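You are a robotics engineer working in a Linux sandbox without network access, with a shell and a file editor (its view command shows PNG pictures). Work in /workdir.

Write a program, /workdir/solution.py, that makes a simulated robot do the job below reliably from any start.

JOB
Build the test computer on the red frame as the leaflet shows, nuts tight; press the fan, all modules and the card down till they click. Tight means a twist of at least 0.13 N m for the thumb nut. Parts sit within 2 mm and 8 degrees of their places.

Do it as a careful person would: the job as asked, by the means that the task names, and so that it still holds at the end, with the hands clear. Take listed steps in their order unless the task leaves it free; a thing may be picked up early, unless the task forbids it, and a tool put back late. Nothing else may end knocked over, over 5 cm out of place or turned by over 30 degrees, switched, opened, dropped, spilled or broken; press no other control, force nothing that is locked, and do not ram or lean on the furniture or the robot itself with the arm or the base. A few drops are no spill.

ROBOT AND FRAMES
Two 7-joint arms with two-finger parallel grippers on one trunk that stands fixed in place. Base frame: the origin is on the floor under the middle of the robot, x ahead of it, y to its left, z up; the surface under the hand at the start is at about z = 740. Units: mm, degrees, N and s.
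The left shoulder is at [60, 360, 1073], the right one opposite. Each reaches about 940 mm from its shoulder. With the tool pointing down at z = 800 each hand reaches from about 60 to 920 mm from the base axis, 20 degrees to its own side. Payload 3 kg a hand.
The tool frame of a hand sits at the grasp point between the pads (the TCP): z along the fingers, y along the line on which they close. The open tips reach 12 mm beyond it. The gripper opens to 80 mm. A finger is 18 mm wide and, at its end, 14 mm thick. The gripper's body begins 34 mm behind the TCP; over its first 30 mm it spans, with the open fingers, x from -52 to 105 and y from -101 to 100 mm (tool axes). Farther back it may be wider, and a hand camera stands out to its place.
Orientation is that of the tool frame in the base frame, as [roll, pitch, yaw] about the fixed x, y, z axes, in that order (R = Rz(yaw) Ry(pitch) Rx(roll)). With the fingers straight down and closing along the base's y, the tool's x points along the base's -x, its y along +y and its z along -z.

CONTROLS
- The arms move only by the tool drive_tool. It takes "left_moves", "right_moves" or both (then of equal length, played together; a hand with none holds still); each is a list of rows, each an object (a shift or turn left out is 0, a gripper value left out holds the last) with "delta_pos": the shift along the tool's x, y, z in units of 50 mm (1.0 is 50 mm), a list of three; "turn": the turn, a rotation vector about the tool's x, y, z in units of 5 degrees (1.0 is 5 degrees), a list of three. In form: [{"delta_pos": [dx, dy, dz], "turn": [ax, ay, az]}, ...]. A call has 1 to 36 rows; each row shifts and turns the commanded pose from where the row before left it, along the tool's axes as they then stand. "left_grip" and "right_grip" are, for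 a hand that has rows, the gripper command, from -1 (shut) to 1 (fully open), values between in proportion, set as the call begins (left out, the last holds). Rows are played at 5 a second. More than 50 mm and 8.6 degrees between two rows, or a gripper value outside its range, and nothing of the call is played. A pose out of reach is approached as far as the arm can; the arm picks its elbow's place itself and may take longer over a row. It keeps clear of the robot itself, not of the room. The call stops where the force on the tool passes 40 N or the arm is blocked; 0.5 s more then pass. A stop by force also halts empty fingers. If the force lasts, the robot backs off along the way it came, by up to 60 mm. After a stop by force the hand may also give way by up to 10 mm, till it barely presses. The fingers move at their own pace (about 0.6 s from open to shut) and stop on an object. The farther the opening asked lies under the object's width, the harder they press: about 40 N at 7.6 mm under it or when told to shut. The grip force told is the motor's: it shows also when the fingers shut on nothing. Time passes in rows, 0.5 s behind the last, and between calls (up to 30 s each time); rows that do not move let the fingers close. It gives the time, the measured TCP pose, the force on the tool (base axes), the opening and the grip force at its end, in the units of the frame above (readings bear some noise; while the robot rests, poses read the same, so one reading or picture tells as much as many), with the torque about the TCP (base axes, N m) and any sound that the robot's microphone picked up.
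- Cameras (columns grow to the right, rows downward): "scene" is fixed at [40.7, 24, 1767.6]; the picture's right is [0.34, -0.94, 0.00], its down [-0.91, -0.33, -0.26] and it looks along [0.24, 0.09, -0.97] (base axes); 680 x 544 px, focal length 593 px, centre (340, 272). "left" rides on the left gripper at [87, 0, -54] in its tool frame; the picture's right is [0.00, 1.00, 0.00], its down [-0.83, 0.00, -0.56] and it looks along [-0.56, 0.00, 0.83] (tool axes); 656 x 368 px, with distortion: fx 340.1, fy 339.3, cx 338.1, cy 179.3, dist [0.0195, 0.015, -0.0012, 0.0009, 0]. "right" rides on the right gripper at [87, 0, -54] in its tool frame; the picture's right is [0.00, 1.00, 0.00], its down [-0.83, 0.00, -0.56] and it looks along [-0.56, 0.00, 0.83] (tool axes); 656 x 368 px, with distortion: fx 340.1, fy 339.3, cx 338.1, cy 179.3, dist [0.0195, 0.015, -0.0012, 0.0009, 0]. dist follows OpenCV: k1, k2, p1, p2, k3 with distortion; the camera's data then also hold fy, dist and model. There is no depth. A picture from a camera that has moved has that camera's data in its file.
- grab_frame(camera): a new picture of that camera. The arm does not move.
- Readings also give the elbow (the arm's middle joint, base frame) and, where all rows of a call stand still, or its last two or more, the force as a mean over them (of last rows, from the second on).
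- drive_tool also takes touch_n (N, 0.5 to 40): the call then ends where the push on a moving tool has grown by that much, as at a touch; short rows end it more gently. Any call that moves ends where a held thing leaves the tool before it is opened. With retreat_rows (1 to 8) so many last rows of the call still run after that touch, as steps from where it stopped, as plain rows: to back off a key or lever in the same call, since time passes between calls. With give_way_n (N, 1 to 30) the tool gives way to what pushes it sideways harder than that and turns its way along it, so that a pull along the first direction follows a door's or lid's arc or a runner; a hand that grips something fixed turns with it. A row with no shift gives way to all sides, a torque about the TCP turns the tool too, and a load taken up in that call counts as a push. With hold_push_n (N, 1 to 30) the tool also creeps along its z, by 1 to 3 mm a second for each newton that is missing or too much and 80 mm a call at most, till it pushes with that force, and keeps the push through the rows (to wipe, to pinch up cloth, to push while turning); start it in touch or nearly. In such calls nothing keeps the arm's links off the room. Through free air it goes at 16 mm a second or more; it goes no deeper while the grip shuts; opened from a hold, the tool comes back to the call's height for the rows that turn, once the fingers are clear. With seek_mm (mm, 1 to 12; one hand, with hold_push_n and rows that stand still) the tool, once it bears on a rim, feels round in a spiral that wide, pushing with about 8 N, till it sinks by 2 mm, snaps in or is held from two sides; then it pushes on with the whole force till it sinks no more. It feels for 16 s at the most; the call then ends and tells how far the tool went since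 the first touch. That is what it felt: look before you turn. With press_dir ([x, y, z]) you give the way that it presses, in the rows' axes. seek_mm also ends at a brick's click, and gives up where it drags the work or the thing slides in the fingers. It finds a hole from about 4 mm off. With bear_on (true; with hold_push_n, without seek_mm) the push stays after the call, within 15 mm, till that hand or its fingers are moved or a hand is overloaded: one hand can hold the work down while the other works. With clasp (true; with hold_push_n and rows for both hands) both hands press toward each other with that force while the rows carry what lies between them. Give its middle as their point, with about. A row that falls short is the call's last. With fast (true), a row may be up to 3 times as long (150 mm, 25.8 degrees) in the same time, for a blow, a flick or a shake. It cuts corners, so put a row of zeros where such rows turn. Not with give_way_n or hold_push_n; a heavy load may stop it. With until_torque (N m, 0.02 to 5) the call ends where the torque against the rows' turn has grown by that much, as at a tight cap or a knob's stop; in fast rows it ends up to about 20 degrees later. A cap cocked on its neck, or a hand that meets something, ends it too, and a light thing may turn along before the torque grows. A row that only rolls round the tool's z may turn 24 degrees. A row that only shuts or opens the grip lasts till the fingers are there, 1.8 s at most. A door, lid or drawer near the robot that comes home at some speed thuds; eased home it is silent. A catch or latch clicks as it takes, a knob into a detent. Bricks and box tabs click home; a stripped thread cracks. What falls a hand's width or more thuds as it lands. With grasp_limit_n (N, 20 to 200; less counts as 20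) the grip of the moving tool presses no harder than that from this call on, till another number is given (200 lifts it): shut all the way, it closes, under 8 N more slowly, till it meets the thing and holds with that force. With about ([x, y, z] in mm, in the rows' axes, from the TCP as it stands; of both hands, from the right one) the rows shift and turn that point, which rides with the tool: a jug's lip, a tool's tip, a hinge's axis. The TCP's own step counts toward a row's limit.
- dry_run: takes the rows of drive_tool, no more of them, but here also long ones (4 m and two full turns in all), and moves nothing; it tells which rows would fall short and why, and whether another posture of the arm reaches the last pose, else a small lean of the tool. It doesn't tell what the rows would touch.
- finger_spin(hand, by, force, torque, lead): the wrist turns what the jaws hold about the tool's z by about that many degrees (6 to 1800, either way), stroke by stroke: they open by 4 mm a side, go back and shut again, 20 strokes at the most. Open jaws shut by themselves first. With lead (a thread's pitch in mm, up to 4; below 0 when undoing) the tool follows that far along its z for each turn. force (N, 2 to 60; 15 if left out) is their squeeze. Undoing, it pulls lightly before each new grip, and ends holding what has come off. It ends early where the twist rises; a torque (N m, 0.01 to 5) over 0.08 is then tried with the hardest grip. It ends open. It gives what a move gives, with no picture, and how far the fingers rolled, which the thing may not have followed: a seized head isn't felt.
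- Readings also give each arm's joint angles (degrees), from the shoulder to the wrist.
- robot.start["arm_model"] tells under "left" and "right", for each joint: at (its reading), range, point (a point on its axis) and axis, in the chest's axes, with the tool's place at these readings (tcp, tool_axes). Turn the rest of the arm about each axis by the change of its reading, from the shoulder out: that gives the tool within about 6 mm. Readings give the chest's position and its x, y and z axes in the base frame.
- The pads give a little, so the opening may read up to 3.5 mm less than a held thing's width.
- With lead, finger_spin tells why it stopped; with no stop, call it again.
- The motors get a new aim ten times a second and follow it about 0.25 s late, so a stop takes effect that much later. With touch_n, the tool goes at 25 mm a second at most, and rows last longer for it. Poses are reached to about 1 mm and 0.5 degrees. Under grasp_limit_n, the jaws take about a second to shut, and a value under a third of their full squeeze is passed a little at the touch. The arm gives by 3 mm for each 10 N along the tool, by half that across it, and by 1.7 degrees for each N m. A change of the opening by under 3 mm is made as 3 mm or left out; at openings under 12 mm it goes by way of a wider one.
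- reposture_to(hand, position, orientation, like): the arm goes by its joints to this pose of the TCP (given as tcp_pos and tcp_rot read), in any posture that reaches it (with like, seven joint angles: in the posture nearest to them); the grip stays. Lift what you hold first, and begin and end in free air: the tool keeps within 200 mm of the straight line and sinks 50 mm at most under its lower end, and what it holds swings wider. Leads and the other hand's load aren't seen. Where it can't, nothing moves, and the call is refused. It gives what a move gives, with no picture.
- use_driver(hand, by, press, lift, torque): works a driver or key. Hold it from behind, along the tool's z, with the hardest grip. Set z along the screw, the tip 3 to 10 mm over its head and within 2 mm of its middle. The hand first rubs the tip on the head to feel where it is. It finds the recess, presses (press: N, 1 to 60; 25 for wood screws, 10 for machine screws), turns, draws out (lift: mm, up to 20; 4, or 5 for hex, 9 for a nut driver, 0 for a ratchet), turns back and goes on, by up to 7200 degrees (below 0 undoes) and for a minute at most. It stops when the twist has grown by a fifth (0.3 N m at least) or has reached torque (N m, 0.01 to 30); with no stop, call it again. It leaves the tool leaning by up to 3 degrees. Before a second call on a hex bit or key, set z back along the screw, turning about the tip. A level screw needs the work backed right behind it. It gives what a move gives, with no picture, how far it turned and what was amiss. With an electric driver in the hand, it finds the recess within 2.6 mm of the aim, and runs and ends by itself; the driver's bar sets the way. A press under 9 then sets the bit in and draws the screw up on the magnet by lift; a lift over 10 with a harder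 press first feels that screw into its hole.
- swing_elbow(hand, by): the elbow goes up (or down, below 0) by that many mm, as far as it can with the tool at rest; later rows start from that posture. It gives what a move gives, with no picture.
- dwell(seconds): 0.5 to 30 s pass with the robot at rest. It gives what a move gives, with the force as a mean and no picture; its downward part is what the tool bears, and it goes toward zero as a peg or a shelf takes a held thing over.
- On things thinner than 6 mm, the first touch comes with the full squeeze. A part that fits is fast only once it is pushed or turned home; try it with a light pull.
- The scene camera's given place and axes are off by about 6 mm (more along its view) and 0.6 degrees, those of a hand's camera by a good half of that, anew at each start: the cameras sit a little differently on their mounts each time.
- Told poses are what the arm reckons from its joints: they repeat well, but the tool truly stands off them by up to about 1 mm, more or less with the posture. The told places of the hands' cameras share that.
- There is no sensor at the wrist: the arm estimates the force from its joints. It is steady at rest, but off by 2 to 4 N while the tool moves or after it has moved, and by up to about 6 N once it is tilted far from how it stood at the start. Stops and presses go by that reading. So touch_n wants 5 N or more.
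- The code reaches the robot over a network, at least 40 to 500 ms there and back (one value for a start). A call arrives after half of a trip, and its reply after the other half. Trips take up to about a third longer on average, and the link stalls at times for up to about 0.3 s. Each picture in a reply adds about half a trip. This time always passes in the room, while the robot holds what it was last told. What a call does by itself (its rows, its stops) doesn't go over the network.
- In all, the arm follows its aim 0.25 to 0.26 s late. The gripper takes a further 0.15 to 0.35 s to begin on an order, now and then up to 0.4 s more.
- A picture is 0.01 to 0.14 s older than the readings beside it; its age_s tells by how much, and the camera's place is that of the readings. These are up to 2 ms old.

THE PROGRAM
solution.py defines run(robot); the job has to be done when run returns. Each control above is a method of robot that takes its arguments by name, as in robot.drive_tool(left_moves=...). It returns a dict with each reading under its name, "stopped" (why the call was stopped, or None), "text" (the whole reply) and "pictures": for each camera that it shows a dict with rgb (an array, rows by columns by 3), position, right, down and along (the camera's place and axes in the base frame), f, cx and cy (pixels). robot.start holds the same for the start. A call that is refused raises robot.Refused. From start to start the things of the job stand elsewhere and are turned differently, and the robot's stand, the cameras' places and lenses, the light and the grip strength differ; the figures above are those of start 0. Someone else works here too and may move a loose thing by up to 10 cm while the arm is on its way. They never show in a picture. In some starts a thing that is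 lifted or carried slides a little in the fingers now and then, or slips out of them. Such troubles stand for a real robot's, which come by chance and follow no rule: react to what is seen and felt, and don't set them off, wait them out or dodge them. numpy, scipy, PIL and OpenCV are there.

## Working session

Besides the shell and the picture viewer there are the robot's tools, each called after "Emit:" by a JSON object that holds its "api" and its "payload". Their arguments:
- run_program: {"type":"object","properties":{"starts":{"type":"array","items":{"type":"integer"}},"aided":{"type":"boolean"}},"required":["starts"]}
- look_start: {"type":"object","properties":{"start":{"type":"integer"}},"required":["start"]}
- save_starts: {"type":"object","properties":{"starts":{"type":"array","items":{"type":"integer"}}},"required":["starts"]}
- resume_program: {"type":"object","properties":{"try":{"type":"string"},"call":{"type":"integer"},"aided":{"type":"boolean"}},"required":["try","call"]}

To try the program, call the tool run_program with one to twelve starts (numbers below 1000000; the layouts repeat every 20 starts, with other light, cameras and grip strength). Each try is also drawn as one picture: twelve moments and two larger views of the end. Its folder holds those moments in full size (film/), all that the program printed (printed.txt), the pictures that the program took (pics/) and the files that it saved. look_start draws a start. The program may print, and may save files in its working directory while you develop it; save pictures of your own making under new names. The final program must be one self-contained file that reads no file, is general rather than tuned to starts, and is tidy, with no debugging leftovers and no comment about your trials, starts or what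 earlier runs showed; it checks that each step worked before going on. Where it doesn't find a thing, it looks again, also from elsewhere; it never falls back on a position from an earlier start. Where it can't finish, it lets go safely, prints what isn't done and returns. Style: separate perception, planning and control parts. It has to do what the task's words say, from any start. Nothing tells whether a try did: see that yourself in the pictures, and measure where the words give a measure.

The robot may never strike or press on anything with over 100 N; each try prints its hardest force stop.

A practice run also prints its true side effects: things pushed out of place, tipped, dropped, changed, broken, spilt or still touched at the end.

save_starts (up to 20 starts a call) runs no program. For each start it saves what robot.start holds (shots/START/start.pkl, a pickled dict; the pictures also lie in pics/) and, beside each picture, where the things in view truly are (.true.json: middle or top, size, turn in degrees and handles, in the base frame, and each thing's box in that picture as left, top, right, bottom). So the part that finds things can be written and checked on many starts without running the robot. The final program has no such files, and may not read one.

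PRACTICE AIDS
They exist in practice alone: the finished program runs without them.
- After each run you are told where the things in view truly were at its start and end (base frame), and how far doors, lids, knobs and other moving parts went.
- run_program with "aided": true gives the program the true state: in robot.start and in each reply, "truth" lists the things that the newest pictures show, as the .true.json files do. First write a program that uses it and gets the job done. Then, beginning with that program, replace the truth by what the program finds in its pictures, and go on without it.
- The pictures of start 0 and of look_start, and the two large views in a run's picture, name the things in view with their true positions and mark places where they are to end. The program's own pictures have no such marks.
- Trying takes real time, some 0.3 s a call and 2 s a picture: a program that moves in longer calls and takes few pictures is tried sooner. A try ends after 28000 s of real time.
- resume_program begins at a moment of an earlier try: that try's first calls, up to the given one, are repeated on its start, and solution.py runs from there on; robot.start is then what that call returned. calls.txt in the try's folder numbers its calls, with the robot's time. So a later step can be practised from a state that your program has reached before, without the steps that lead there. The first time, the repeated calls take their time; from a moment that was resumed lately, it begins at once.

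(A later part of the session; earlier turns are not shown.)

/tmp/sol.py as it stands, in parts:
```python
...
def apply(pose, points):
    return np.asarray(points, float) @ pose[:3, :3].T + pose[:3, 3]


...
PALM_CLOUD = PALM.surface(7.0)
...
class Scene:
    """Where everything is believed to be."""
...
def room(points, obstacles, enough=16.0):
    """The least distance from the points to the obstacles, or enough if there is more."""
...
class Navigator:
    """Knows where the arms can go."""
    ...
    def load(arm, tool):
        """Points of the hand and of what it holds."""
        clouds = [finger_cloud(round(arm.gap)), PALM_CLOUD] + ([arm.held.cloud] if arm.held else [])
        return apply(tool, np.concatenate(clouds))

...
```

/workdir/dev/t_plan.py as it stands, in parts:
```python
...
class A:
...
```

View /tmp/m1.png

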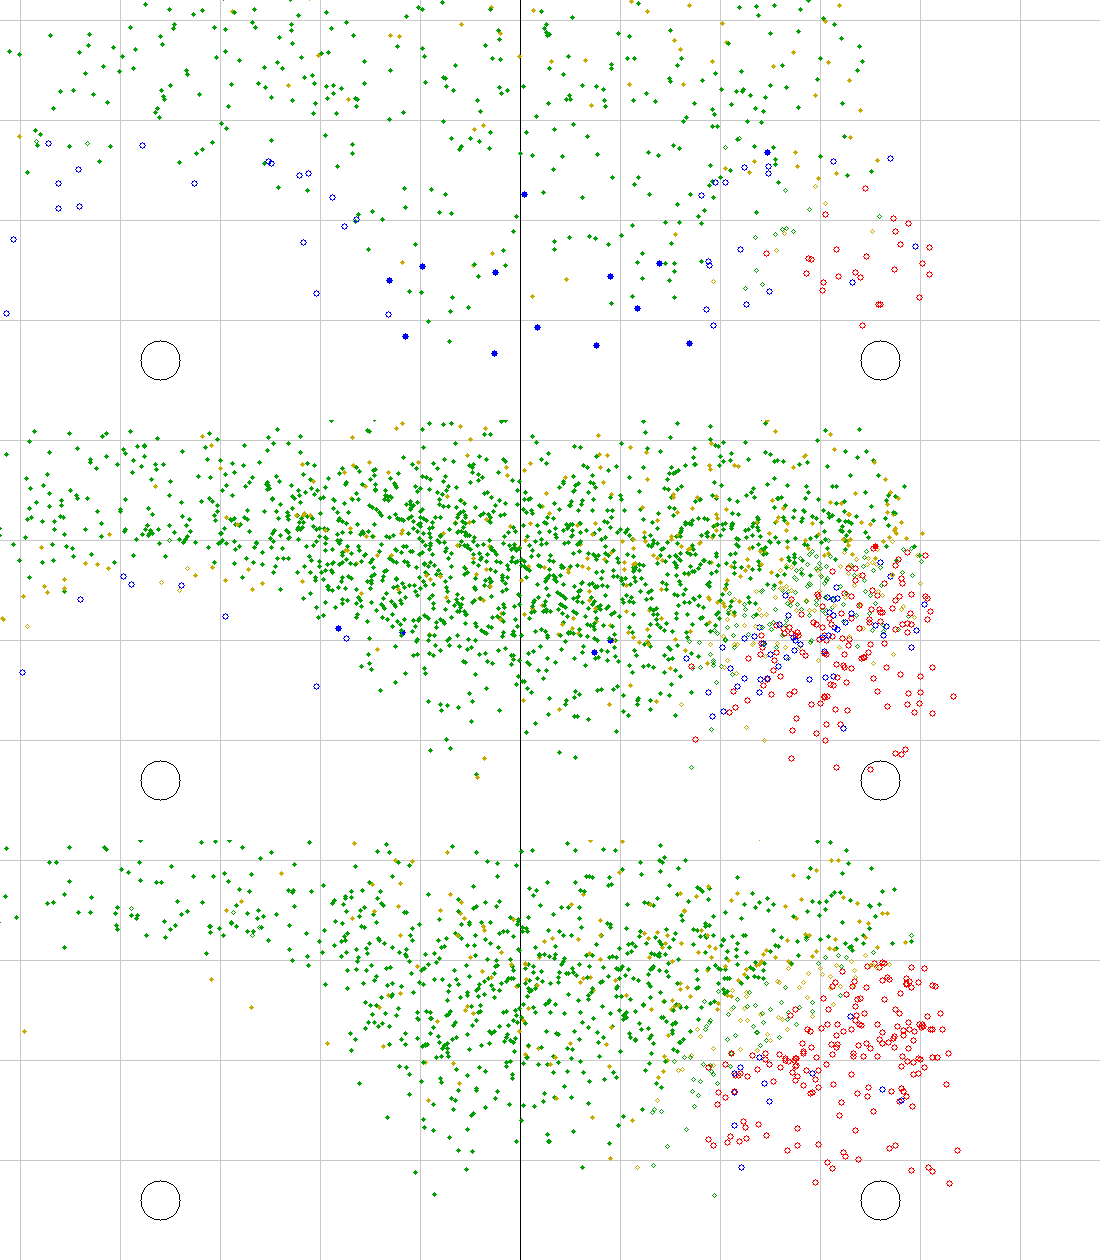

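```bash
cd /workdir; cat > /tmp/a.py <<'EOF'
from t_plan import *
D=sum([pickle.load(open(f,'rb')) for f in glob.glob('/workdir/runs/033*/dry.pkl')],[])
st=pickle.load(open('/workdir/runs/032_start127/start.pkl','rb'));arms={s:A(s,st) for s in ('right','left')};nav=Navigator(Scene(),list(arms.values()))
bad=np.array(['no clear' in d[4] for d in D])
T=np.array([d[1] for d in D]);S=np.array([arms['left' if d[0]=='right' else 'right'].kinematics.shoulder for d in D])
col=np.array([room(apply(t,PALM_CLOUD),nav.columns,60) for t in T])
res=[]
for b in range(100,300,20):
  W=T[:,:3,3]-b*T[:,:3,2]
  for dz in range(-100,101,20):
    for sz in (1,0.7,0.4):
      d=np.linalg.norm((W-S-(0,0,dz))*(1,1,sz),axis=1)
      for r in range(150,260,5):
        for c in (-20,-15,-10,-5,0):
          p=(d<r)|(col<c);res.append((3*(bad&~p).sum()+(p&~bad).sum(),b,dz,sz,r,c,(bad&~p).sum(),(p&~bad).sum()))
res.sort();print(np.array(res[:4]));print(np.array([r for r in res if r[3]==1][:3]),np.array([r for r in res if r[3]==1 and r[2]==0][:2]))
_,b,dz,sz,r,c,*_=res[0];W=T[:,:3,3]-b*T[:,:3,2];p=(np.linalg.norm((W-S-(0,0,dz))*(1,1,sz),axis=1)<r)|(col<c)
for i in np.where(bad&~p)[0]:
    P=apply(T[i],PALM_CLOUD);m=P[(np.abs(P[:,1])<260)];print(D[i][0][0],T[i][:3,3].round(),W[i].round(),'col %.0f'%col[i],'minx',m[m[:,0].argmin()].round() if len(m) else '', 'minz',P[P[:,2].argmin()].round(),'body' in D[i][4])
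EOF
dev/py /tmp/a.py | cut -c1-130
```

```text
[[234.  160.    0.    1.  230.  -10.   39.  117. ]
 [234.  160.   20.    1.  240.  -10.   36.  126. ]
 [235.  160.  100.    0.7 250.  -10.   36.  127. ]
 [236.  180.   40.    1.  240.  -10.   36.  128. ]]
[[234 160   0   1 230 -10  39 117]
 [234 160  20   1 240 -10  36 126]
 [236 180  40   1 240 -10  36 128]] [[234 160   0   1 230 -10  39 117]
 [239 140   0   1 240 -10  36 131]]
r [ 208. -118.  757.] [222. -20. 883.] col 60 minx [ 108. -100.  810.] minz [208.  -8. 727.] True
r [ 220. -153.  765.] [ 111. -123.  878.] col 37 minx [  -5. -142.  913.] minz [ 115. -140.  722.] True
r [208. -99. 753.] [ 207. -114.  913.] col 60 minx [ 105. -131.  850.] minz [ 308. -126.  786.] True
r [ 255. -161.  753.] [ 162. -137.  881.] col 47 minx [  53. -160.  931.] minz [ 145. -149.  726.] True
l [ 264. -304.  809.] [ 283. -370.  954.] col 7 minx [ 228. -233.  911.] minz [ 262. -370.  821.] False
l [ 243. -354.  807.] [ 270. -359.  964.] col 20 minx [ 238. -257.  855.] minz [ 354. -358.  832.] False
l [ 244. -256.  762.] [ 176. -202.  896.] col -9 minx [  69. -181.  953.] minz [ 147. -199.  742.] True
l [ 291. -311.  897.] [ 293. -341. 1054.] col 4 minx [ 268. -211.  974.] minz [ 275. -371.  924.] False
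l [ 207. -119.  752.] [191. -84. 907.] col 60 minx [  93. -112.  842.] minz [146. -24. 770.] True
r [308. 281. 885.] [ 299.  340. 1033.] col 31 minx [209. 260. 934.] minz [275. 390. 886.] False
r [ 205. -187.  754.] [ 164. -115.  890.] col 30 minx [ 73. -58. 950.] minz [ 191. -122.  759.] True
r [318. 429. 892.] [ 282.  418. 1048.] col 28 minx  minz [216. 382. 911.] False
r [ 210. -231.  750.] [ 211. -192.  905.] col 20 minx [ 108. -245.  800.] minz [ 232. -172.  774.] True
l [200. -52. 757.] [100. -71. 880.] col 60 minx [-10. -42. 925.] minz [ 97. -88. 724.] True
l [238.  23. 756.] [121.  -9. 861.] col 60 minx [  4.  11. 889.] minz [144. -20. 706.] True
l [ 244. -207.  753.] [ 174. -153.  886.] col 28 minx [  66. -133.  941.] minz [ 147. -152.  732.] True
r [ 215. -236.  751.] [ 127. -152.  855.] col -8 minx [  14. -114.  883.] minz [ 183. -178.  737.] True
r [205. 103. 750.] [116. 175. 862.] col -9 minx [  2. 204. 896.] minz [114. 156. 707.] True
r [267. 267. 881.] [ 290.  345. 1018.] col 16 minx [232. 205. 989.] minz [305. 322. 887.] False
r [316. 394. 893.] [ 297.  402. 1052.] col 30 minx  minz [209. 422. 923.] False
r [308. 376. 885.] [ 296.  389. 1044.] col 26 minx  minz [365. 462. 916.] False
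r [275. 382. 815.] [276. 386. 975.] col 15 minx  minz [376. 366. 849.] False
l [ 301. -317.  891.] [ 291. -321. 1050.] col 30 minx [ 227. -239.  988.] minz [ 324. -417.  924.] False
l [208.   2. 766.] [ 95.  20. 877.] col 60 minx [-19. -12. 911.] minz [103.   3. 722.] True
l [ 305. -342.  758.] [ 296. -353.  918.] col 29 minx [ 244. -259.  861.] minz [ 367. -425.  791.] False
l [235. 275. 761.] [208. 194. 896.] col -9 minx [114. 158. 862.] minz [196. 221. 766.] True
l [ 210. -147.  755.] [ 104. -165.  873.] col 21 minx [  -8. -134.  913.] minz [ 108. -181.  717.] True
r [247. 396. 813.] [271. 398. 971.] col 18 minx  minz [355. 421. 841.] False
r [260. 179. 805.] [247. 301. 908.] col 2 minx [150. 259. 851.] minz [233. 277. 754.] False
r [243. 169. 752.] [164. 106. 876.] col 58 minx [ 53.  82. 922.] minz [168.  89. 720.] True
r [288. 246. 813.] [275. 318. 955.] col 23 minx [183. 260. 869.] minz [296. 312. 823.] False
r [202.   5. 766.] [130.  95. 877.] col 60 minx [ 24. 146. 910.] minz [125.  76. 721.] True
r [210. 155. 755.] [256. 229. 889.] col 31 minx [123. 208. 808.] minz [255. 258. 735.] True
r [250. 290. 804.] [267. 321. 960.] col -3 minx [187. 212. 886.] minz [296. 332. 830.] False
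r [208.  78. 752.] [201.  88. 912.] col 60 minx [104.  52. 850.] minz [114.  37. 785.] True
l [ 215. -388.  804.] [ 271. -402.  953.] col 21 minx  minz [ 329. -399.  808.] False
l [279. -28. 753.] [173.  14. 866.] col 60 minx [ 56.   7. 902.] minz [176.  -4. 711.] True
l [ 245. -270.  798.] [ 188. -191.  925.] col -3 minx [  88. -140.  974.] minz [ 223. -206.  797.] False
l [ 208. -282.  754.] [ 221. -202.  892.] col -2 minx [ 110. -259.  826.] minz [ 210. -169.  739.] True
```

```bash
cd /workdir; sed -n '/^class Trace/,/^def fit/p' src/30_vision.py
```

```text
class Trace:
    """The edges of a body that one shot should show, and where the picture has them."""

    def __init__(self, shot, body, others):
        self.shot, self.body = shot, body
        eye, scene = shot.eye, [body] + [other for other in others if other is not body]
        local, tangent, source = body.shape.edges(apply(inverse(body.pose), eye))
        rays = apply(body.pose, local) - eye
        across = np.cross(rays, tangent @ body.pose[:3, :3].T)
        length = np.linalg.norm(rays, axis=1)
        keep = shot.inside(shot.project(eye + rays), 5) & (np.linalg.norm(across, axis=1) > 0.25 * length)
        local, rays, length, source = local[keep], rays[keep], length[keep], source[keep]
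        across = unit(across[keep]) * length[:, None] / shot.focal[0]
        depth, what = map(np.array, zip(*[first_hit(scene, eye, rays + s * across) for s in (-0.15, 0.15)]))
        behind = (depth - 1) * length
        own = (what[..., 0] == 0) & ((np.abs(behind) < 1) | (what[..., 1] == source[:, 0]) & (what[..., 2] == 3))
        own &= behind > -3
        flush = own.all(0) & (what[0, :, 2:] == what[1, :, 2:]).all(1)
        keep = own.any(0) & ~(~own & (behind < -1)).any(0) & ~flush
        self.local, self.source, rays, across = local[keep], source[keep], rays[keep], across[keep]
        near = what[:, keep, 3]
        self.materials = np.array([first_hit(scene, eye, rays + s * across)[1][:, 3] for s in (-2.2, 2.2)])
        # A crease within one material shows faintly; an edge with another close beside it is read less exactly.
        self.worth = np.where(near[0] == near[1], 0.35, 1.0) * np.where((near == self.materials).all(0), 1.0, 0.4)
        self.variance = EDGE_NOISE ** 2 + self.source[:, 4] * (MODEL_ERROR * shot.focal[0] / length[keep]) ** 2
        self.normal = unit(shot.project(eye + rays + across) - shot.project(eye + rays))
        self.target, self.weight = np.zeros(len(rays)), np.zeros(len(rays))

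    def sweep(self, reach):
        """Finds the one shift in the picture that suits all edges best, and tells how well (0 to 1)."""
        if not len(self.local):
            return 0.0
        pixels = self.shot.project(apply(self.body.pose, self.local))
        steps = np.arange(-(reach // 1.5), reach // 1.5 + 1) * 1.5
        shifts = np.stack(np.meshgrid(steps, steps), -1).reshape(-1, 2)
        shifts = shifts[np.linalg.norm(shifts, axis=1) <= reach]
        few = slice(None, None, len(pixels) // 120 + 1)
        places = pixels[few, None] + shifts
        sides = [self.shot.colours(places + s * self.normal[few, None]) for s in (-2.0, 2.0)]
        tints = [tint(side) for side in sides]
        strength = np.linalg.norm(sides[0] - sides[1], axis=2) / ((tints[0] + tints[1])[..., 2] / 2 + 0.15)
        first, second = self.materials[:, few, None]
        score = self.shot.suit(tints[0], first) * self.shot.suit(tints[1], second) / (1 + (0.15 / (strength + 1e-6)) ** 2)
        total = self.worth[few] @ (score * self.shot.inside(places)) / (self.worth[few].sum() + 3)
        best = (total * (1 - 0.15 * (shifts ** 2).sum(1) / reach ** 2)).argmax()
        self.target, self.weight = ((pixels + shifts[best]) * self.normal).sum(1), self.worth * total[best]
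        return float(total[best])

    def search(self, reach):
        """Finds the best edge within reach pixels of each point; over a long reach they all go together."""
        if reach > 8 or not len(self.local):
            self.sweep(reach)
            return
        pixels = self.shot.project(apply(self.body.pose, self.local))
        steps = np.arange(-2 * reach - 5, 2 * reach + 6) / 2
        line = pixels[:, None] + steps[:, None] * self.normal[:, None]
        along = (self.normal[:, ::-1] * (-1, 1))[:, None]
        colours = sum(self.shot.colours(line + s * along) for s in (-1.2, 0, 1.2)) / 3
        tints = tint(colours)
        slope = np.linalg.norm(colours[:, 2:] - colours[:, :-2], axis=2)[:, 3:-3]
        before, peak, after = slope[:, :-2], slope[:, 1:-1], slope[:, 2:]
        first, second = self.materials[:, :, None]
        suits = self.shot.suit(tints[:, :-10], first) * self.shot.suit(tints[:, 10:], second)
        swapped = likeness(tints[:, :-10], second) * likeness(tints[:, 10:], first)
        suits = suits * np.where(first == second, 1, 1 - 0.5 * swapped / np.maximum(suits, swapped))
        strength = peak / (tints[:, 5:-5, 2] + 0.1)
        score = suits * strength ** 2 / (strength ** 2 + 0.06 ** 2) * ((peak >= before) & (peak > after))
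        score = score * self.shot.inside(line[:, 5:-5], 3) * np.where(first == second, 1, 2)
        best = (score * np.exp(-(steps[5:-5] / reach) ** 2)).argmax(1)
        rows = np.arange(len(best))
        a, b, c = before[rows, best], peak[rows, best], after[rows, best]
        fine = np.clip((a - c) / np.minimum(a - 2 * b + c, -1e-6) / 4, -0.25, 0.25)
        self.target = (pixels * self.normal).sum(1) + steps[5:-5][best] + fine
        self.weight = self.worth * np.minimum(score[rows, best], 1)

    def errors(self):
        """Pixels from each edge point to its edge, and how these shrink as the point moves."""
        points, pose = apply(self.body.pose, self.local), self.shot.pose
        seen = apply(inverse(pose), points)
        slope = np.c_[self.normal, -(self.normal * seen[:, :2]).sum(1) / seen[:, 2]]
        slope = (slope * self.shot.focal[0] / seen[:, 2:]) @ pose[:3, :3].T
        return self.target - (self.shot.project(points) * self.normal).sum(1), slope, points


def levers(slope, points, origin):
    """How pixels change with a shift (mm) and a turn (degrees) about the origin."""
    return np.c_[slope, np.radians(np.cross(points - origin, slope))]


def robust_weights(trace, errors, scale):
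    return trace.weight / (1 + (errors / scale) ** 2) ** 2 / trace.variance


def agreement(traces):
    """The share of the expected edges that the pictures show within a pixel."""
    found = sum((trace.weight * np.exp(-trace.errors()[0] ** 2)).sum() for trace in traces)
    return found / (sum(trace.worth.sum() for trace in traces) + 5)


def fit(body, shots, freedom, others=(), reaches=(8, 4, 2, 2), axes=None):
```

```bash
cd /workdir && wc -l src/* && cat src/60_arm* 
```

```text
     9 src/00_head.py
    98 src/10_geometry.py
   164 src/20_shapes.py
    64 src/25_parts.py
   133 src/26_kinds.py
    32 src/27_hand.py
   260 src/30_vision.py
   243 src/35_finding.py
   113 src/38_tracking.py
    98 src/50_kinematics.py
   114 src/55_planning.py
   294 src/56_grasping.py
   196 src/60_arm.py
    77 src/65_survey.py
   109 src/70_handling.py
   181 src/75_fitting.py
   114 src/80_job.py
  2299 total
# ----------------------------------------------------------------------------
# Control, first part: one arm with its gripper and camera, and its travels
# ----------------------------------------------------------------------------

PARKING = {"left": placed(DOWN, (330, 620, 1030)), "right": placed(DOWN, (330, -620, 1030))}


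class Trouble(Exception):
    """Something did not go as planned."""


class Astray(Trouble):
    """The frame is not where it was."""


class Lost(Trouble):
    """A part is not where it was thought to be; it should be sought round these points."""

    def __init__(self, message, *points):
        super().__init__(message)
        self.points = points


class Arm:
    def __init__(self, robot, side, readings):
        self.robot, self.side, self.readings = robot, side, readings
        chest = frame_from(*readings["chest axes"][1:], readings["chest position"])
        self.kinematics = Kinematics(readings["arm_model"][side], chest)
        self.inward = 1 if side == "right" else -1  # the sense of a yaw toward the other arm
        self.lens = Lens()
        self.mount = inverse(self.pose) @ Shot(readings["pictures"][side], self.lens).told
        self.held = self.pinch = None  # the part in the fingers, posed in the tool's axes, and how it is held
        self.home = None  # where the held part can be put back
        self.parked = False
        self.firm = self.clicked = False  # whether the held part's pose is known, and whether it has clicked
        self.idle = np.zeros(3)  # the force that was read just before the held part touched down

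    def reading(self, name):
        return np.array(self.readings[f"{self.side}_{name}"], float)

    @property
    def pose(self):
        pose = shift(*self.reading("tcp_pos"))
        pose[:3, :3] = Rotation.from_euler("xyz", self.reading("tcp_rot"), degrees=True).as_matrix()
        return pose

    @property
    def angles(self):
        return self.reading("joint angles")

    @property
    def gap(self):
        return float(self.reading("finger_gap"))

    @property
    def grip(self):
        return Grip(self.pinch, inverse(self.held.pose), 0)

    def call(self, control, **arguments):
        try:
            reply = getattr(self.robot, control)(**arguments)
        except self.robot.Refused as refusal:
            raise Trouble(f"{control} was refused: {refusal}") from refusal
        self.readings.update(reply)
        self.clicked |= any(line.startswith("heard") and ("snap" in line or "click" in line)
                            for line in reply["text"].splitlines())
        if self.held and "left the tool" in str(reply["stopped"]):
            self.lose()
        return reply

    def lose(self):
        kind, self.held, self.pinch = self.held.kind, None, None
        raise Lost(f"the {kind.name} is no longer in the hand", self.pose[:3, 3], self.home[:3, 3])

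    def drive(self, rows, gap=None, **options):
        """Plays rows, and tells whether nothing stopped them."""
        if gap is not None:
            options[f"{self.side}_grip"] = float(np.clip(gap / 40 - 1, -1, 1))
        return not any(self.call("drive_tool", **{f"{self.side}_moves": rows[i:i + 36]}, **options)["stopped"]
                       for i in range(0, len(rows), 36))

    def rows_to(self, goal, stride=40.0):
        """Rows along a straight line from where the tool stands."""
        step = difference(goal, self.pose)
        count = int(max(np.linalg.norm(step[:3]) / stride, np.linalg.norm(step[3:]) / 7)) + 1
        poses = poses_between(self.pose, goal, count)
        moves = [inverse(a) @ b for a, b in zip(poses, poses[1:])]
        return [{"delta_pos": (move[:3, 3] / 50).tolist(), "turn": (rotation_vector(move) / 5).tolist()}
                for move in moves]

    def glide(self, goal, stride=40.0, **options):
        """Goes straight toward a pose, and tells whether nothing stopped the tool."""
        return self.drive(self.rows_to(goal, stride) + [{}], **options)

    def move(self, goal, stride=40.0, **options):
        """Goes straight to a pose through what should be free air."""
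        if np.linalg.norm(difference(goal, self.pose)) > 2 or options.get("gap") is not None:
            if not self.glide(goal, stride, **options) or np.linalg.norm(difference(goal, self.pose)) > 8:
                raise Trouble(f"the {self.side} hand was stopped on its way")

    def settle(self, goal, within=0.35):
        """Corrects the pose in small steps, as the joints stick a little."""
        lever = np.radians(self.held.shape.radius if self.held else 10)
        for _ in range(8):
            error = difference(goal, self.pose)
            across = np.hypot(np.linalg.norm(error[:2]), lever * error[5])
            if across < within and abs(error[2]) < 1.0 and np.linalg.norm(error[3:]) < 0.6:
                return
            large = np.linalg.norm(error[:3]) > 1.5 or np.linalg.norm(error[3:]) > 1.0
            self.glide(nudged(self.pose, error * (1.0 if large else 0.6)))
            within += 0.04

    def touch_down(self, depth, force):
        """Goes straight down till the tool meets this force, by depth at the most."""
        self.idle = self.reading("force")
        self.drive(self.rows_to(raised(self.pose, -depth), 2.0), touch_n=force)

    def lean(self, plumb, down):
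        """One small step under load, which also takes back the drift and the tilt that the load brings."""
        error, force = 0.7 * difference(plumb, self.pose), (self.reading("force") - self.idle)[:2]
        aside = np.clip(error[:2] + 0.12 * (force - np.clip(force, -2, 2)), -1, 1)
        return self.drive(self.rows_to(nudged(self.pose, np.r_[aside, -down, error[3:]])) + [{}, {}])

    def bear(self, force, limit):
        """Presses down ever harder toward a pose, till this force is read, a click is heard, or the tool is there."""
        for _ in range(16):
            missing = force - self.reading("force")[2]
            if self.clicked or missing < 1 or self.pose[2, 3] < limit[2, 3]:
                return
            if not self.lean(limit, np.clip(0.3 * missing, 0.8, 3.5)):
                return

    def relieve(self):
        """Comes up till the tool barely presses."""
        plumb = self.pose
        for _ in range(5):
            load = (self.reading("force") - self.idle)[2]
            if load < 4.5 or not self.lean(plumb, -0.3 * load):
                return

    def swing(self, goal):
        """Goes by the joints to a pose in free air, ending in its best posture; tells whether there was a way."""
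        try:
            reply = self.call("reposture_to", hand=self.side, position=goal[:3, 3].tolist(),
                              orientation=Rotation.from_matrix(goal[:3, :3]).as_euler("xyz", degrees=True).tolist(),
                              like=self.kinematics.posture(goal)[0].tolist())
        except Trouble:
            return False
        if reply["stopped"]:
            raise Trouble(f"the {self.side} arm was stopped in its swing")
        return True

    def set_gap(self, gap):
        self.drive([{}], gap=gap)

    def let_go(self, gap):
        self.set_gap(gap)
        self.held = self.pinch = None

    def look(self):
        """A shot whose camera is tied to the TCP's reading, so that both share the arm's error."""
        shot = Shot(self.call("grab_frame", camera=self.side)["pictures"][self.side], self.lens)
        shot.tool = placed(shot.told @ inverse(self.mount), self.pose[:3, 3])
        shot.told = shot.tool @ self.mount
        shot.riders = [Body(fingers(round(self.gap)), shot.tool)]
        return shot


class Pilot:
    """Takes one hand at a time from place to place, with the other out of its way."""

    def __init__(self, navigator):
        self.navigator = navigator

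    def go(self, arm, goal, gap=None):
        for other in self.navigator.arms:
            if other is not arm:
                self.park(other)
        self.travel(arm, goal, gap)

    def park(self, arm):
        if not arm.parked:
            self.travel(arm, PARKING[arm.side])
            arm.parked = True

    def travel(self, arm, goal, gap=None):
        arm.parked = False
        if not self.navigator.straight(arm, goal):
            arm.move(self.navigator.perch(arm, arm.pose))
            perch = self.navigator.perch(arm, goal)
            for route in self.navigator.routes(arm, perch):
                if all(arm.swing(station) for station in route):
                    break
            else:
                raise Trouble(f"the {arm.side} arm found no way")
        arm.move(goal, gap=gap)
```

```bash
cd /workdir && cat src/75_fitting* src/80_job*
```

```text
# ----------------------------------------------------------------------------
# Control, fourth part: putting a held part in its seat and making it fast
# ----------------------------------------------------------------------------

HUNT = [(0, 0), (0, 0), (1, 0), (-1, 0)]  # where to aim beside a seat, try by try
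PITCH = 0.7  # of the studs' thread
TWIST = 0.22  # N m, well over what counts as tight
STROKE = 288


class Fitter:
    def __init__(self, handler, surveyor):
        self.handler, self.surveyor = handler, surveyor
        self.pilot, self.planner, self.scene = handler.pilot, handler.planner, handler.scene
        self.arm = self.placed = None  # a part that is in its seat but not yet checked, and who put it there
        self.fast = False

    def preview(self, arm, grip, step):
        """Looks at the frame with the empty hand, from where that will hold the board, which hides the frame."""
        shots = []
        for height in (130, 60):
            self.pilot.go(arm, raised(self.scene.seat(step) @ grip.pose, height), WIDEST)
            shots.append(arm.look())
            if not refit_base(self.scene.frame, shots, self.scene):
                raise Astray("the frame is not where it was")

    def put(self, arm, step):
        """Brings the held part into its seat, and tells whether that could be done as it is held."""
        cost, alike = self.planner.seating(arm, arm.grip, step, arm.pose, slack=12)
        if cost == np.inf or not self.enter(arm, step, alike):
            return False
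        if step.fastening != "screw" and self.left_to_go(arm, step) > 1.5:
            arm.bear(20 if step.fastening else 25, self.plumb(arm, step, alike))
        height = self.left_to_go(arm, step) if step.fastening == "screw" else 0
        self.arm, self.fast = arm, arm.clicked or not step.fastening
        self.placed = Part(step.kind, raised(self.scene.seat(step) @ alike, height))
        self.scene.built.append(self.placed)
        return True

    def goal(self, arm, step, alike, height=0.0):
        return raised(self.scene.seat(step) @ alike @ arm.grip.pose, height)

    def plumb(self, arm, step, alike):
        """A pose straight under the hand, a little deeper than the seat."""
        goal = self.goal(arm, step, alike, -2)
        return placed(goal, (*arm.pose[:2, 3], goal[2, 3]))

    def left_to_go(self, arm, step):
        """How high the held part stands over its seat."""
        middle = step.kind.shape.bounds.mean(0)
        return float(apply(arm.pose @ arm.held.pose, middle)[2] - apply(self.scene.seat(step), middle)[2])

    def sight(self, arm, step, shots):
        """Looks at the held part and at what it is to go on."""
        shots = [*shots, self.handler.watch(arm)]
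        base = self.scene.base(step)
        if step.kind is not BOARDS and not refit_base(self.scene.landmark if step.base else base, shots, self.scene):
            raise Astray("the computer is not where it was")
        if step.base is SINKS:
            fit(base, shots, np.array([0.5, 0.5, 0.1, 0.1, 0.1, 1.0]), self.scene.bodies, (4, 2))
        return shots

    def entered(self, arm, step, goal):
        deep = self.left_to_go(arm, step) < max(step.mouth - 2.4, 1.7)
        return arm.clicked or deep and np.linalg.norm(difference(goal, arm.pose)[3:]) < 3

    def enter(self, arm, step, alike):
        """Brings the part into the mouth of its seat, feeling round for it where it meets a rim."""
        self.pilot.go(arm, self.goal(arm, step, alike, step.mouth + 45))
        shots = self.sight(arm, step, [])
        for x, y in HUNT:
            if not arm.firm or self.planner.strain(arm, self.goal(arm, step, alike)) == np.inf:
                break
            arm.move(self.goal(arm, step, alike, step.mouth + 5), stride=20, touch_n=20)
            self.sight(arm, step, shots)
            goal, shots = self.goal(arm, step, alike, step.mouth + 3), []
            arm.settle(shift(*x * unit(np.cross(goal[:3, 1], -UP)) + y * goal[:3, 1]) @ goal)
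            arm.touch_down(self.left_to_go(arm, step) + 5, 14)
            if not self.entered(arm, step, goal) and self.left_to_go(arm, step) < step.mouth - 0.3:
                arm.bear(24, placed(goal, (*goal[:2, 3], arm.pose[2, 3] - 3)))
            if not self.entered(arm, step, goal):
                arm.relieve()
                arm.drive([{}] * 3, hold_push_n=12, seek_mm=3, press_dir=(-UP @ arm.pose[:3, :3]).tolist())
            if self.entered(arm, step, goal):
                return True
            arm.move(placed(goal, (*arm.pose[:2, 3], goal[2, 3] + 4)), stride=5)
        arm.move(raised(arm.pose, 30))
        return False

    def secure(self, step):
        """Makes the placed part fast, lets it go and checks it: by the click, by the twist, or else by eye."""
        arm, part = self.arm, self.placed
        if not self.fast:
            self.fast = self.screw(arm, step) if step.fastening == "screw" else self.press(arm, part)
        self.release(arm)
        if not self.fast:
            raise Trouble(f"the {step.kind.name} does not get fast")
        part.pose = placed(part.pose, (*part.pose[:2, 3], self.scene.seat(step)[2, 3])) if step.fastening else part.pose
        if not step.fastening:
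            self.inspect(arm, part)
        self.placed = None

    def release(self, arm):
        """Takes the load off the placed part, lets it go, and draws the hand up."""
        if arm.pose[2, 3] < self.placed.cloud[:, 2].max() + 25:
            arm.relieve()
        if arm.held:
            roomy = hand_room(arm.pose, arm.grip.release, self.scene.obstacles(self.placed)) > 0.3
            arm.let_go(arm.grip.release if roomy else arm.pinch.width + 2.2)
        if arm.pose[2, 3] < self.placed.cloud[:, 2].max() + 25:
            arm.move(raised(arm.pose, 15), stride=5, touch_n=25)
            arm.move(raised(arm.pose, 35))

    def inspect(self, arm, part):
        """Looks whether the placed part is in its seat, also from farther off and from the side."""
        if not sits(part, arm.look(), self.scene):
            for view in ((130 + part.shape.radius, 34, 0), (130 + part.shape.radius, 10, 70 * arm.inward)):
                if any(sits(part, shot, self.scene) for shot in self.surveyor.views(arm, (part.middle, *view))):
                    return
            self.scene.built.remove(part)
            self.placed = None
            raise Lost(f"the {part.kind.name} does not sit in its seat", part.middle)

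    def regrip(self, arm, part):
        """Takes hold of the placed part again, over its middle."""
        plan = self.planner.regrip(arm, part)
        if plan.grip is None:
            raise Trouble(f"the {part.kind.name} cannot be held in its seat")
        self.pilot.go(arm, backed(part.pose @ plan.grip.pose, HOVER), plan.opening)
        self.inspect(arm, part)
        self.pilot.go(arm, backed(part.pose @ plan.grip.pose, HOVER), plan.opening)
        self.handler.close_on(arm, part, plan.grip)

    def press(self, arm, part):
        """Presses a part with the shut fingertips till it clicks: steadily, and then with a short thrust on top."""
        self.release(arm)
        goal = self.planner.pressing(arm, part)
        self.pilot.go(arm, raised(goal, 25), 0)
        arm.move(raised(goal, 10))
        arm.settle(raised(goal, 8), 0.7)
        arm.touch_down(14, 14)
        for thrust in (4, 7, 10):
            arm.bear(37, raised(goal, -6))
            if not arm.clicked and arm.reading("force")[2] > 30:
                arm.drive(arm.rows_to(raised(arm.pose, -thrust)) + [{}])
            if arm.clicked:
                return True
        self.release(arm)
        self.inspect(arm, part)
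        return False

    def screw(self, arm, step):
        """Runs the nut down its stud in long strokes of the wrist, then tightens it; tells whether it is tight."""
        if not arm.held:
            self.regrip(arm, self.placed)
        nut, width = apply(arm.pose @ arm.held.pose, (0, 0, 0)), arm.pinch.width
        strokes = 7 if self.left_to_go(arm, step) > 3 else 0

        def upright():
            return frame_from(arm.pose[:3, 1], -UP, (*nut[:2], self.placed.pose[2, 3] + 10.5))

        def roll(angle):
            count = int(abs(angle) / 24.01) + 1
            return [{"turn": [0, 0, angle / count / 5]}] * count

        arm.relieve()
        arm.let_go(width + 5.5)
        for _ in range(strokes):
            back = arm.kinematics.high[6] - 30 - arm.angles[6]
            if not arm.drive([{}] + arm.rows_to(upright()) + roll(-back), gap=width + 5.5):
                return False
            arm.settle(upright(), 0.6)
            if not arm.drive([{}, {}] + roll(STROKE), gap=width - 3, until_torque=0.35):
                break
            self.placed.pose = raised(self.placed.pose, -PITCH * STROKE / 360)
        arm.drive([{}] + arm.rows_to(upright()) + roll(arm.angles[6]), gap=width + 5.5)
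        for _ in range(3):
            reply = arm.call("finger_spin", hand=arm.side, by=1080, lead=PITCH, torque=TWIST)
            if "torque asked" in str(reply["stopped"]) + reply["text"]:
                return True
        return False
# ----------------------------------------------------------------------------
# The job
# ----------------------------------------------------------------------------

class Builder:
    def __init__(self, robot):
        readings = dict(robot.start)
        self.arms = [Arm(robot, side, readings) for side in ("right", "left")]
        self.scene = Scene()
        navigator = Navigator(self.scene, self.arms)
        self.pilot, self.planner = Pilot(navigator), Planner(navigator)
        self.surveyor, self.handler = Surveyor(self.pilot), Handler(self.pilot, self.planner)
        self.fitter = Fitter(self.handler, self.surveyor)

    def build(self):
        steps = list(STEPS)
        try:
            self.surveyor.survey()
            while steps:
                self.do(steps[0])
                steps.pop(0)
        except Trouble as trouble:
            print(f"Stopped: {trouble}. Not put in: {', '.join(step.kind.name for step in steps)}.")
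        self.finish()

    def do(self, step):
        """Goes on with a step, whatever happens on the way, till its part is in or the tries are used up."""
        self.planner.failed, cause = [], None
        for attempt in range(14):
            try:
                self.recover(cause)
                cause = None
                if self.advance(step, attempt):
                    return
            except Trouble as trouble:
                cause = trouble
        raise cause or Trouble(f"the {step.kind.name} could not be brought to its seat")

    def advance(self, step, attempt):
        """Takes the next actions toward a step, and tells whether they finished it."""
        if self.fitter.placed is None:
            arm = next((arm for arm in self.arms if arm.held), None) or self.fetch(step, attempt)
            if arm is None:
                return False
            if not self.fitter.put(arm, step):
                self.handler.put_back(arm)
                self.surveyor.find_computer()
                return False
        self.fitter.secure(step)
        return True

    def fetch(self, step, attempt):
        """Takes a part for a step, and returns the arm that holds it ready, or None if it had to be set down first."""
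        part, plan = self.choose(step, attempt)
        if step.kind is BOARDS and plan.rest is None:
            self.fitter.preview(plan.arm, plan.grip, step)
        if not self.handler.take(part, plan):
            return None
        if plan.rest is not None:
            self.handler.set_down(plan.arm, plan.rest)
            return None
        if plan.meeting is not None:
            self.handler.hand_over(plan.arm, plan.meeting, plan.second)
            return plan.second.arm
        return plan.arm

    def choose(self, step, attempt):
        """The part to use for a step, and the plan for it."""
        part, plan = self.best_option(step)
        if plan is None or part.score < SURE:
            self.surveyor.search(step.kind, 30 * (attempt % 4))
            part, plan = self.best_option(step)
        if plan is None:
            raise Trouble(f"no {step.kind.name} is in sight and within reach")
        return part, plan

    def best_option(self, step):
        seat, best = self.scene.seat(step)[:3, 3], (np.inf, None, None)
        parts = [part for part in self.scene.loose if part.kind is step.kind]
        for part in sorted(parts, key=lambda part: np.linalg.norm(part.middle - seat) + 500 * (part.tilt > 20)):
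            plan = self.planner.plan(part, step)
            best = min(best, (plan.cost + 20 * (part.score < SURE), part, plan), key=lambda entry: entry[0])
            if best[0] < 4:
                break
        return best[1:]

    def recover(self, trouble):
        """Looks again at what a trouble has put in doubt."""
        for arm in self.arms:
            if trouble and arm.held:
                self.handler.watch(arm)
        if isinstance(trouble, Astray):
            self.surveyor.find_computer()
        if isinstance(trouble, Lost):
            for point in trouble.points:
                self.surveyor.look_round(point)
                if len(self.scene.loose) + len(self.scene.built) == len(STEPS):
                    break

    def finish(self):
        """Puts back what is still held, and takes the hands away."""
        for arm in self.arms:
            try:
                if self.fitter.placed is not None and arm is self.fitter.arm:
                    self.fitter.release(arm)
                elif arm.held:
                    self.handler.put_back(arm)
                self.pilot.park(arm)
            except Trouble as trouble:
                print(f"The {arm.side} hand is not clear: {trouble}.")


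def run(robot):
    Builder(robot).build()
```

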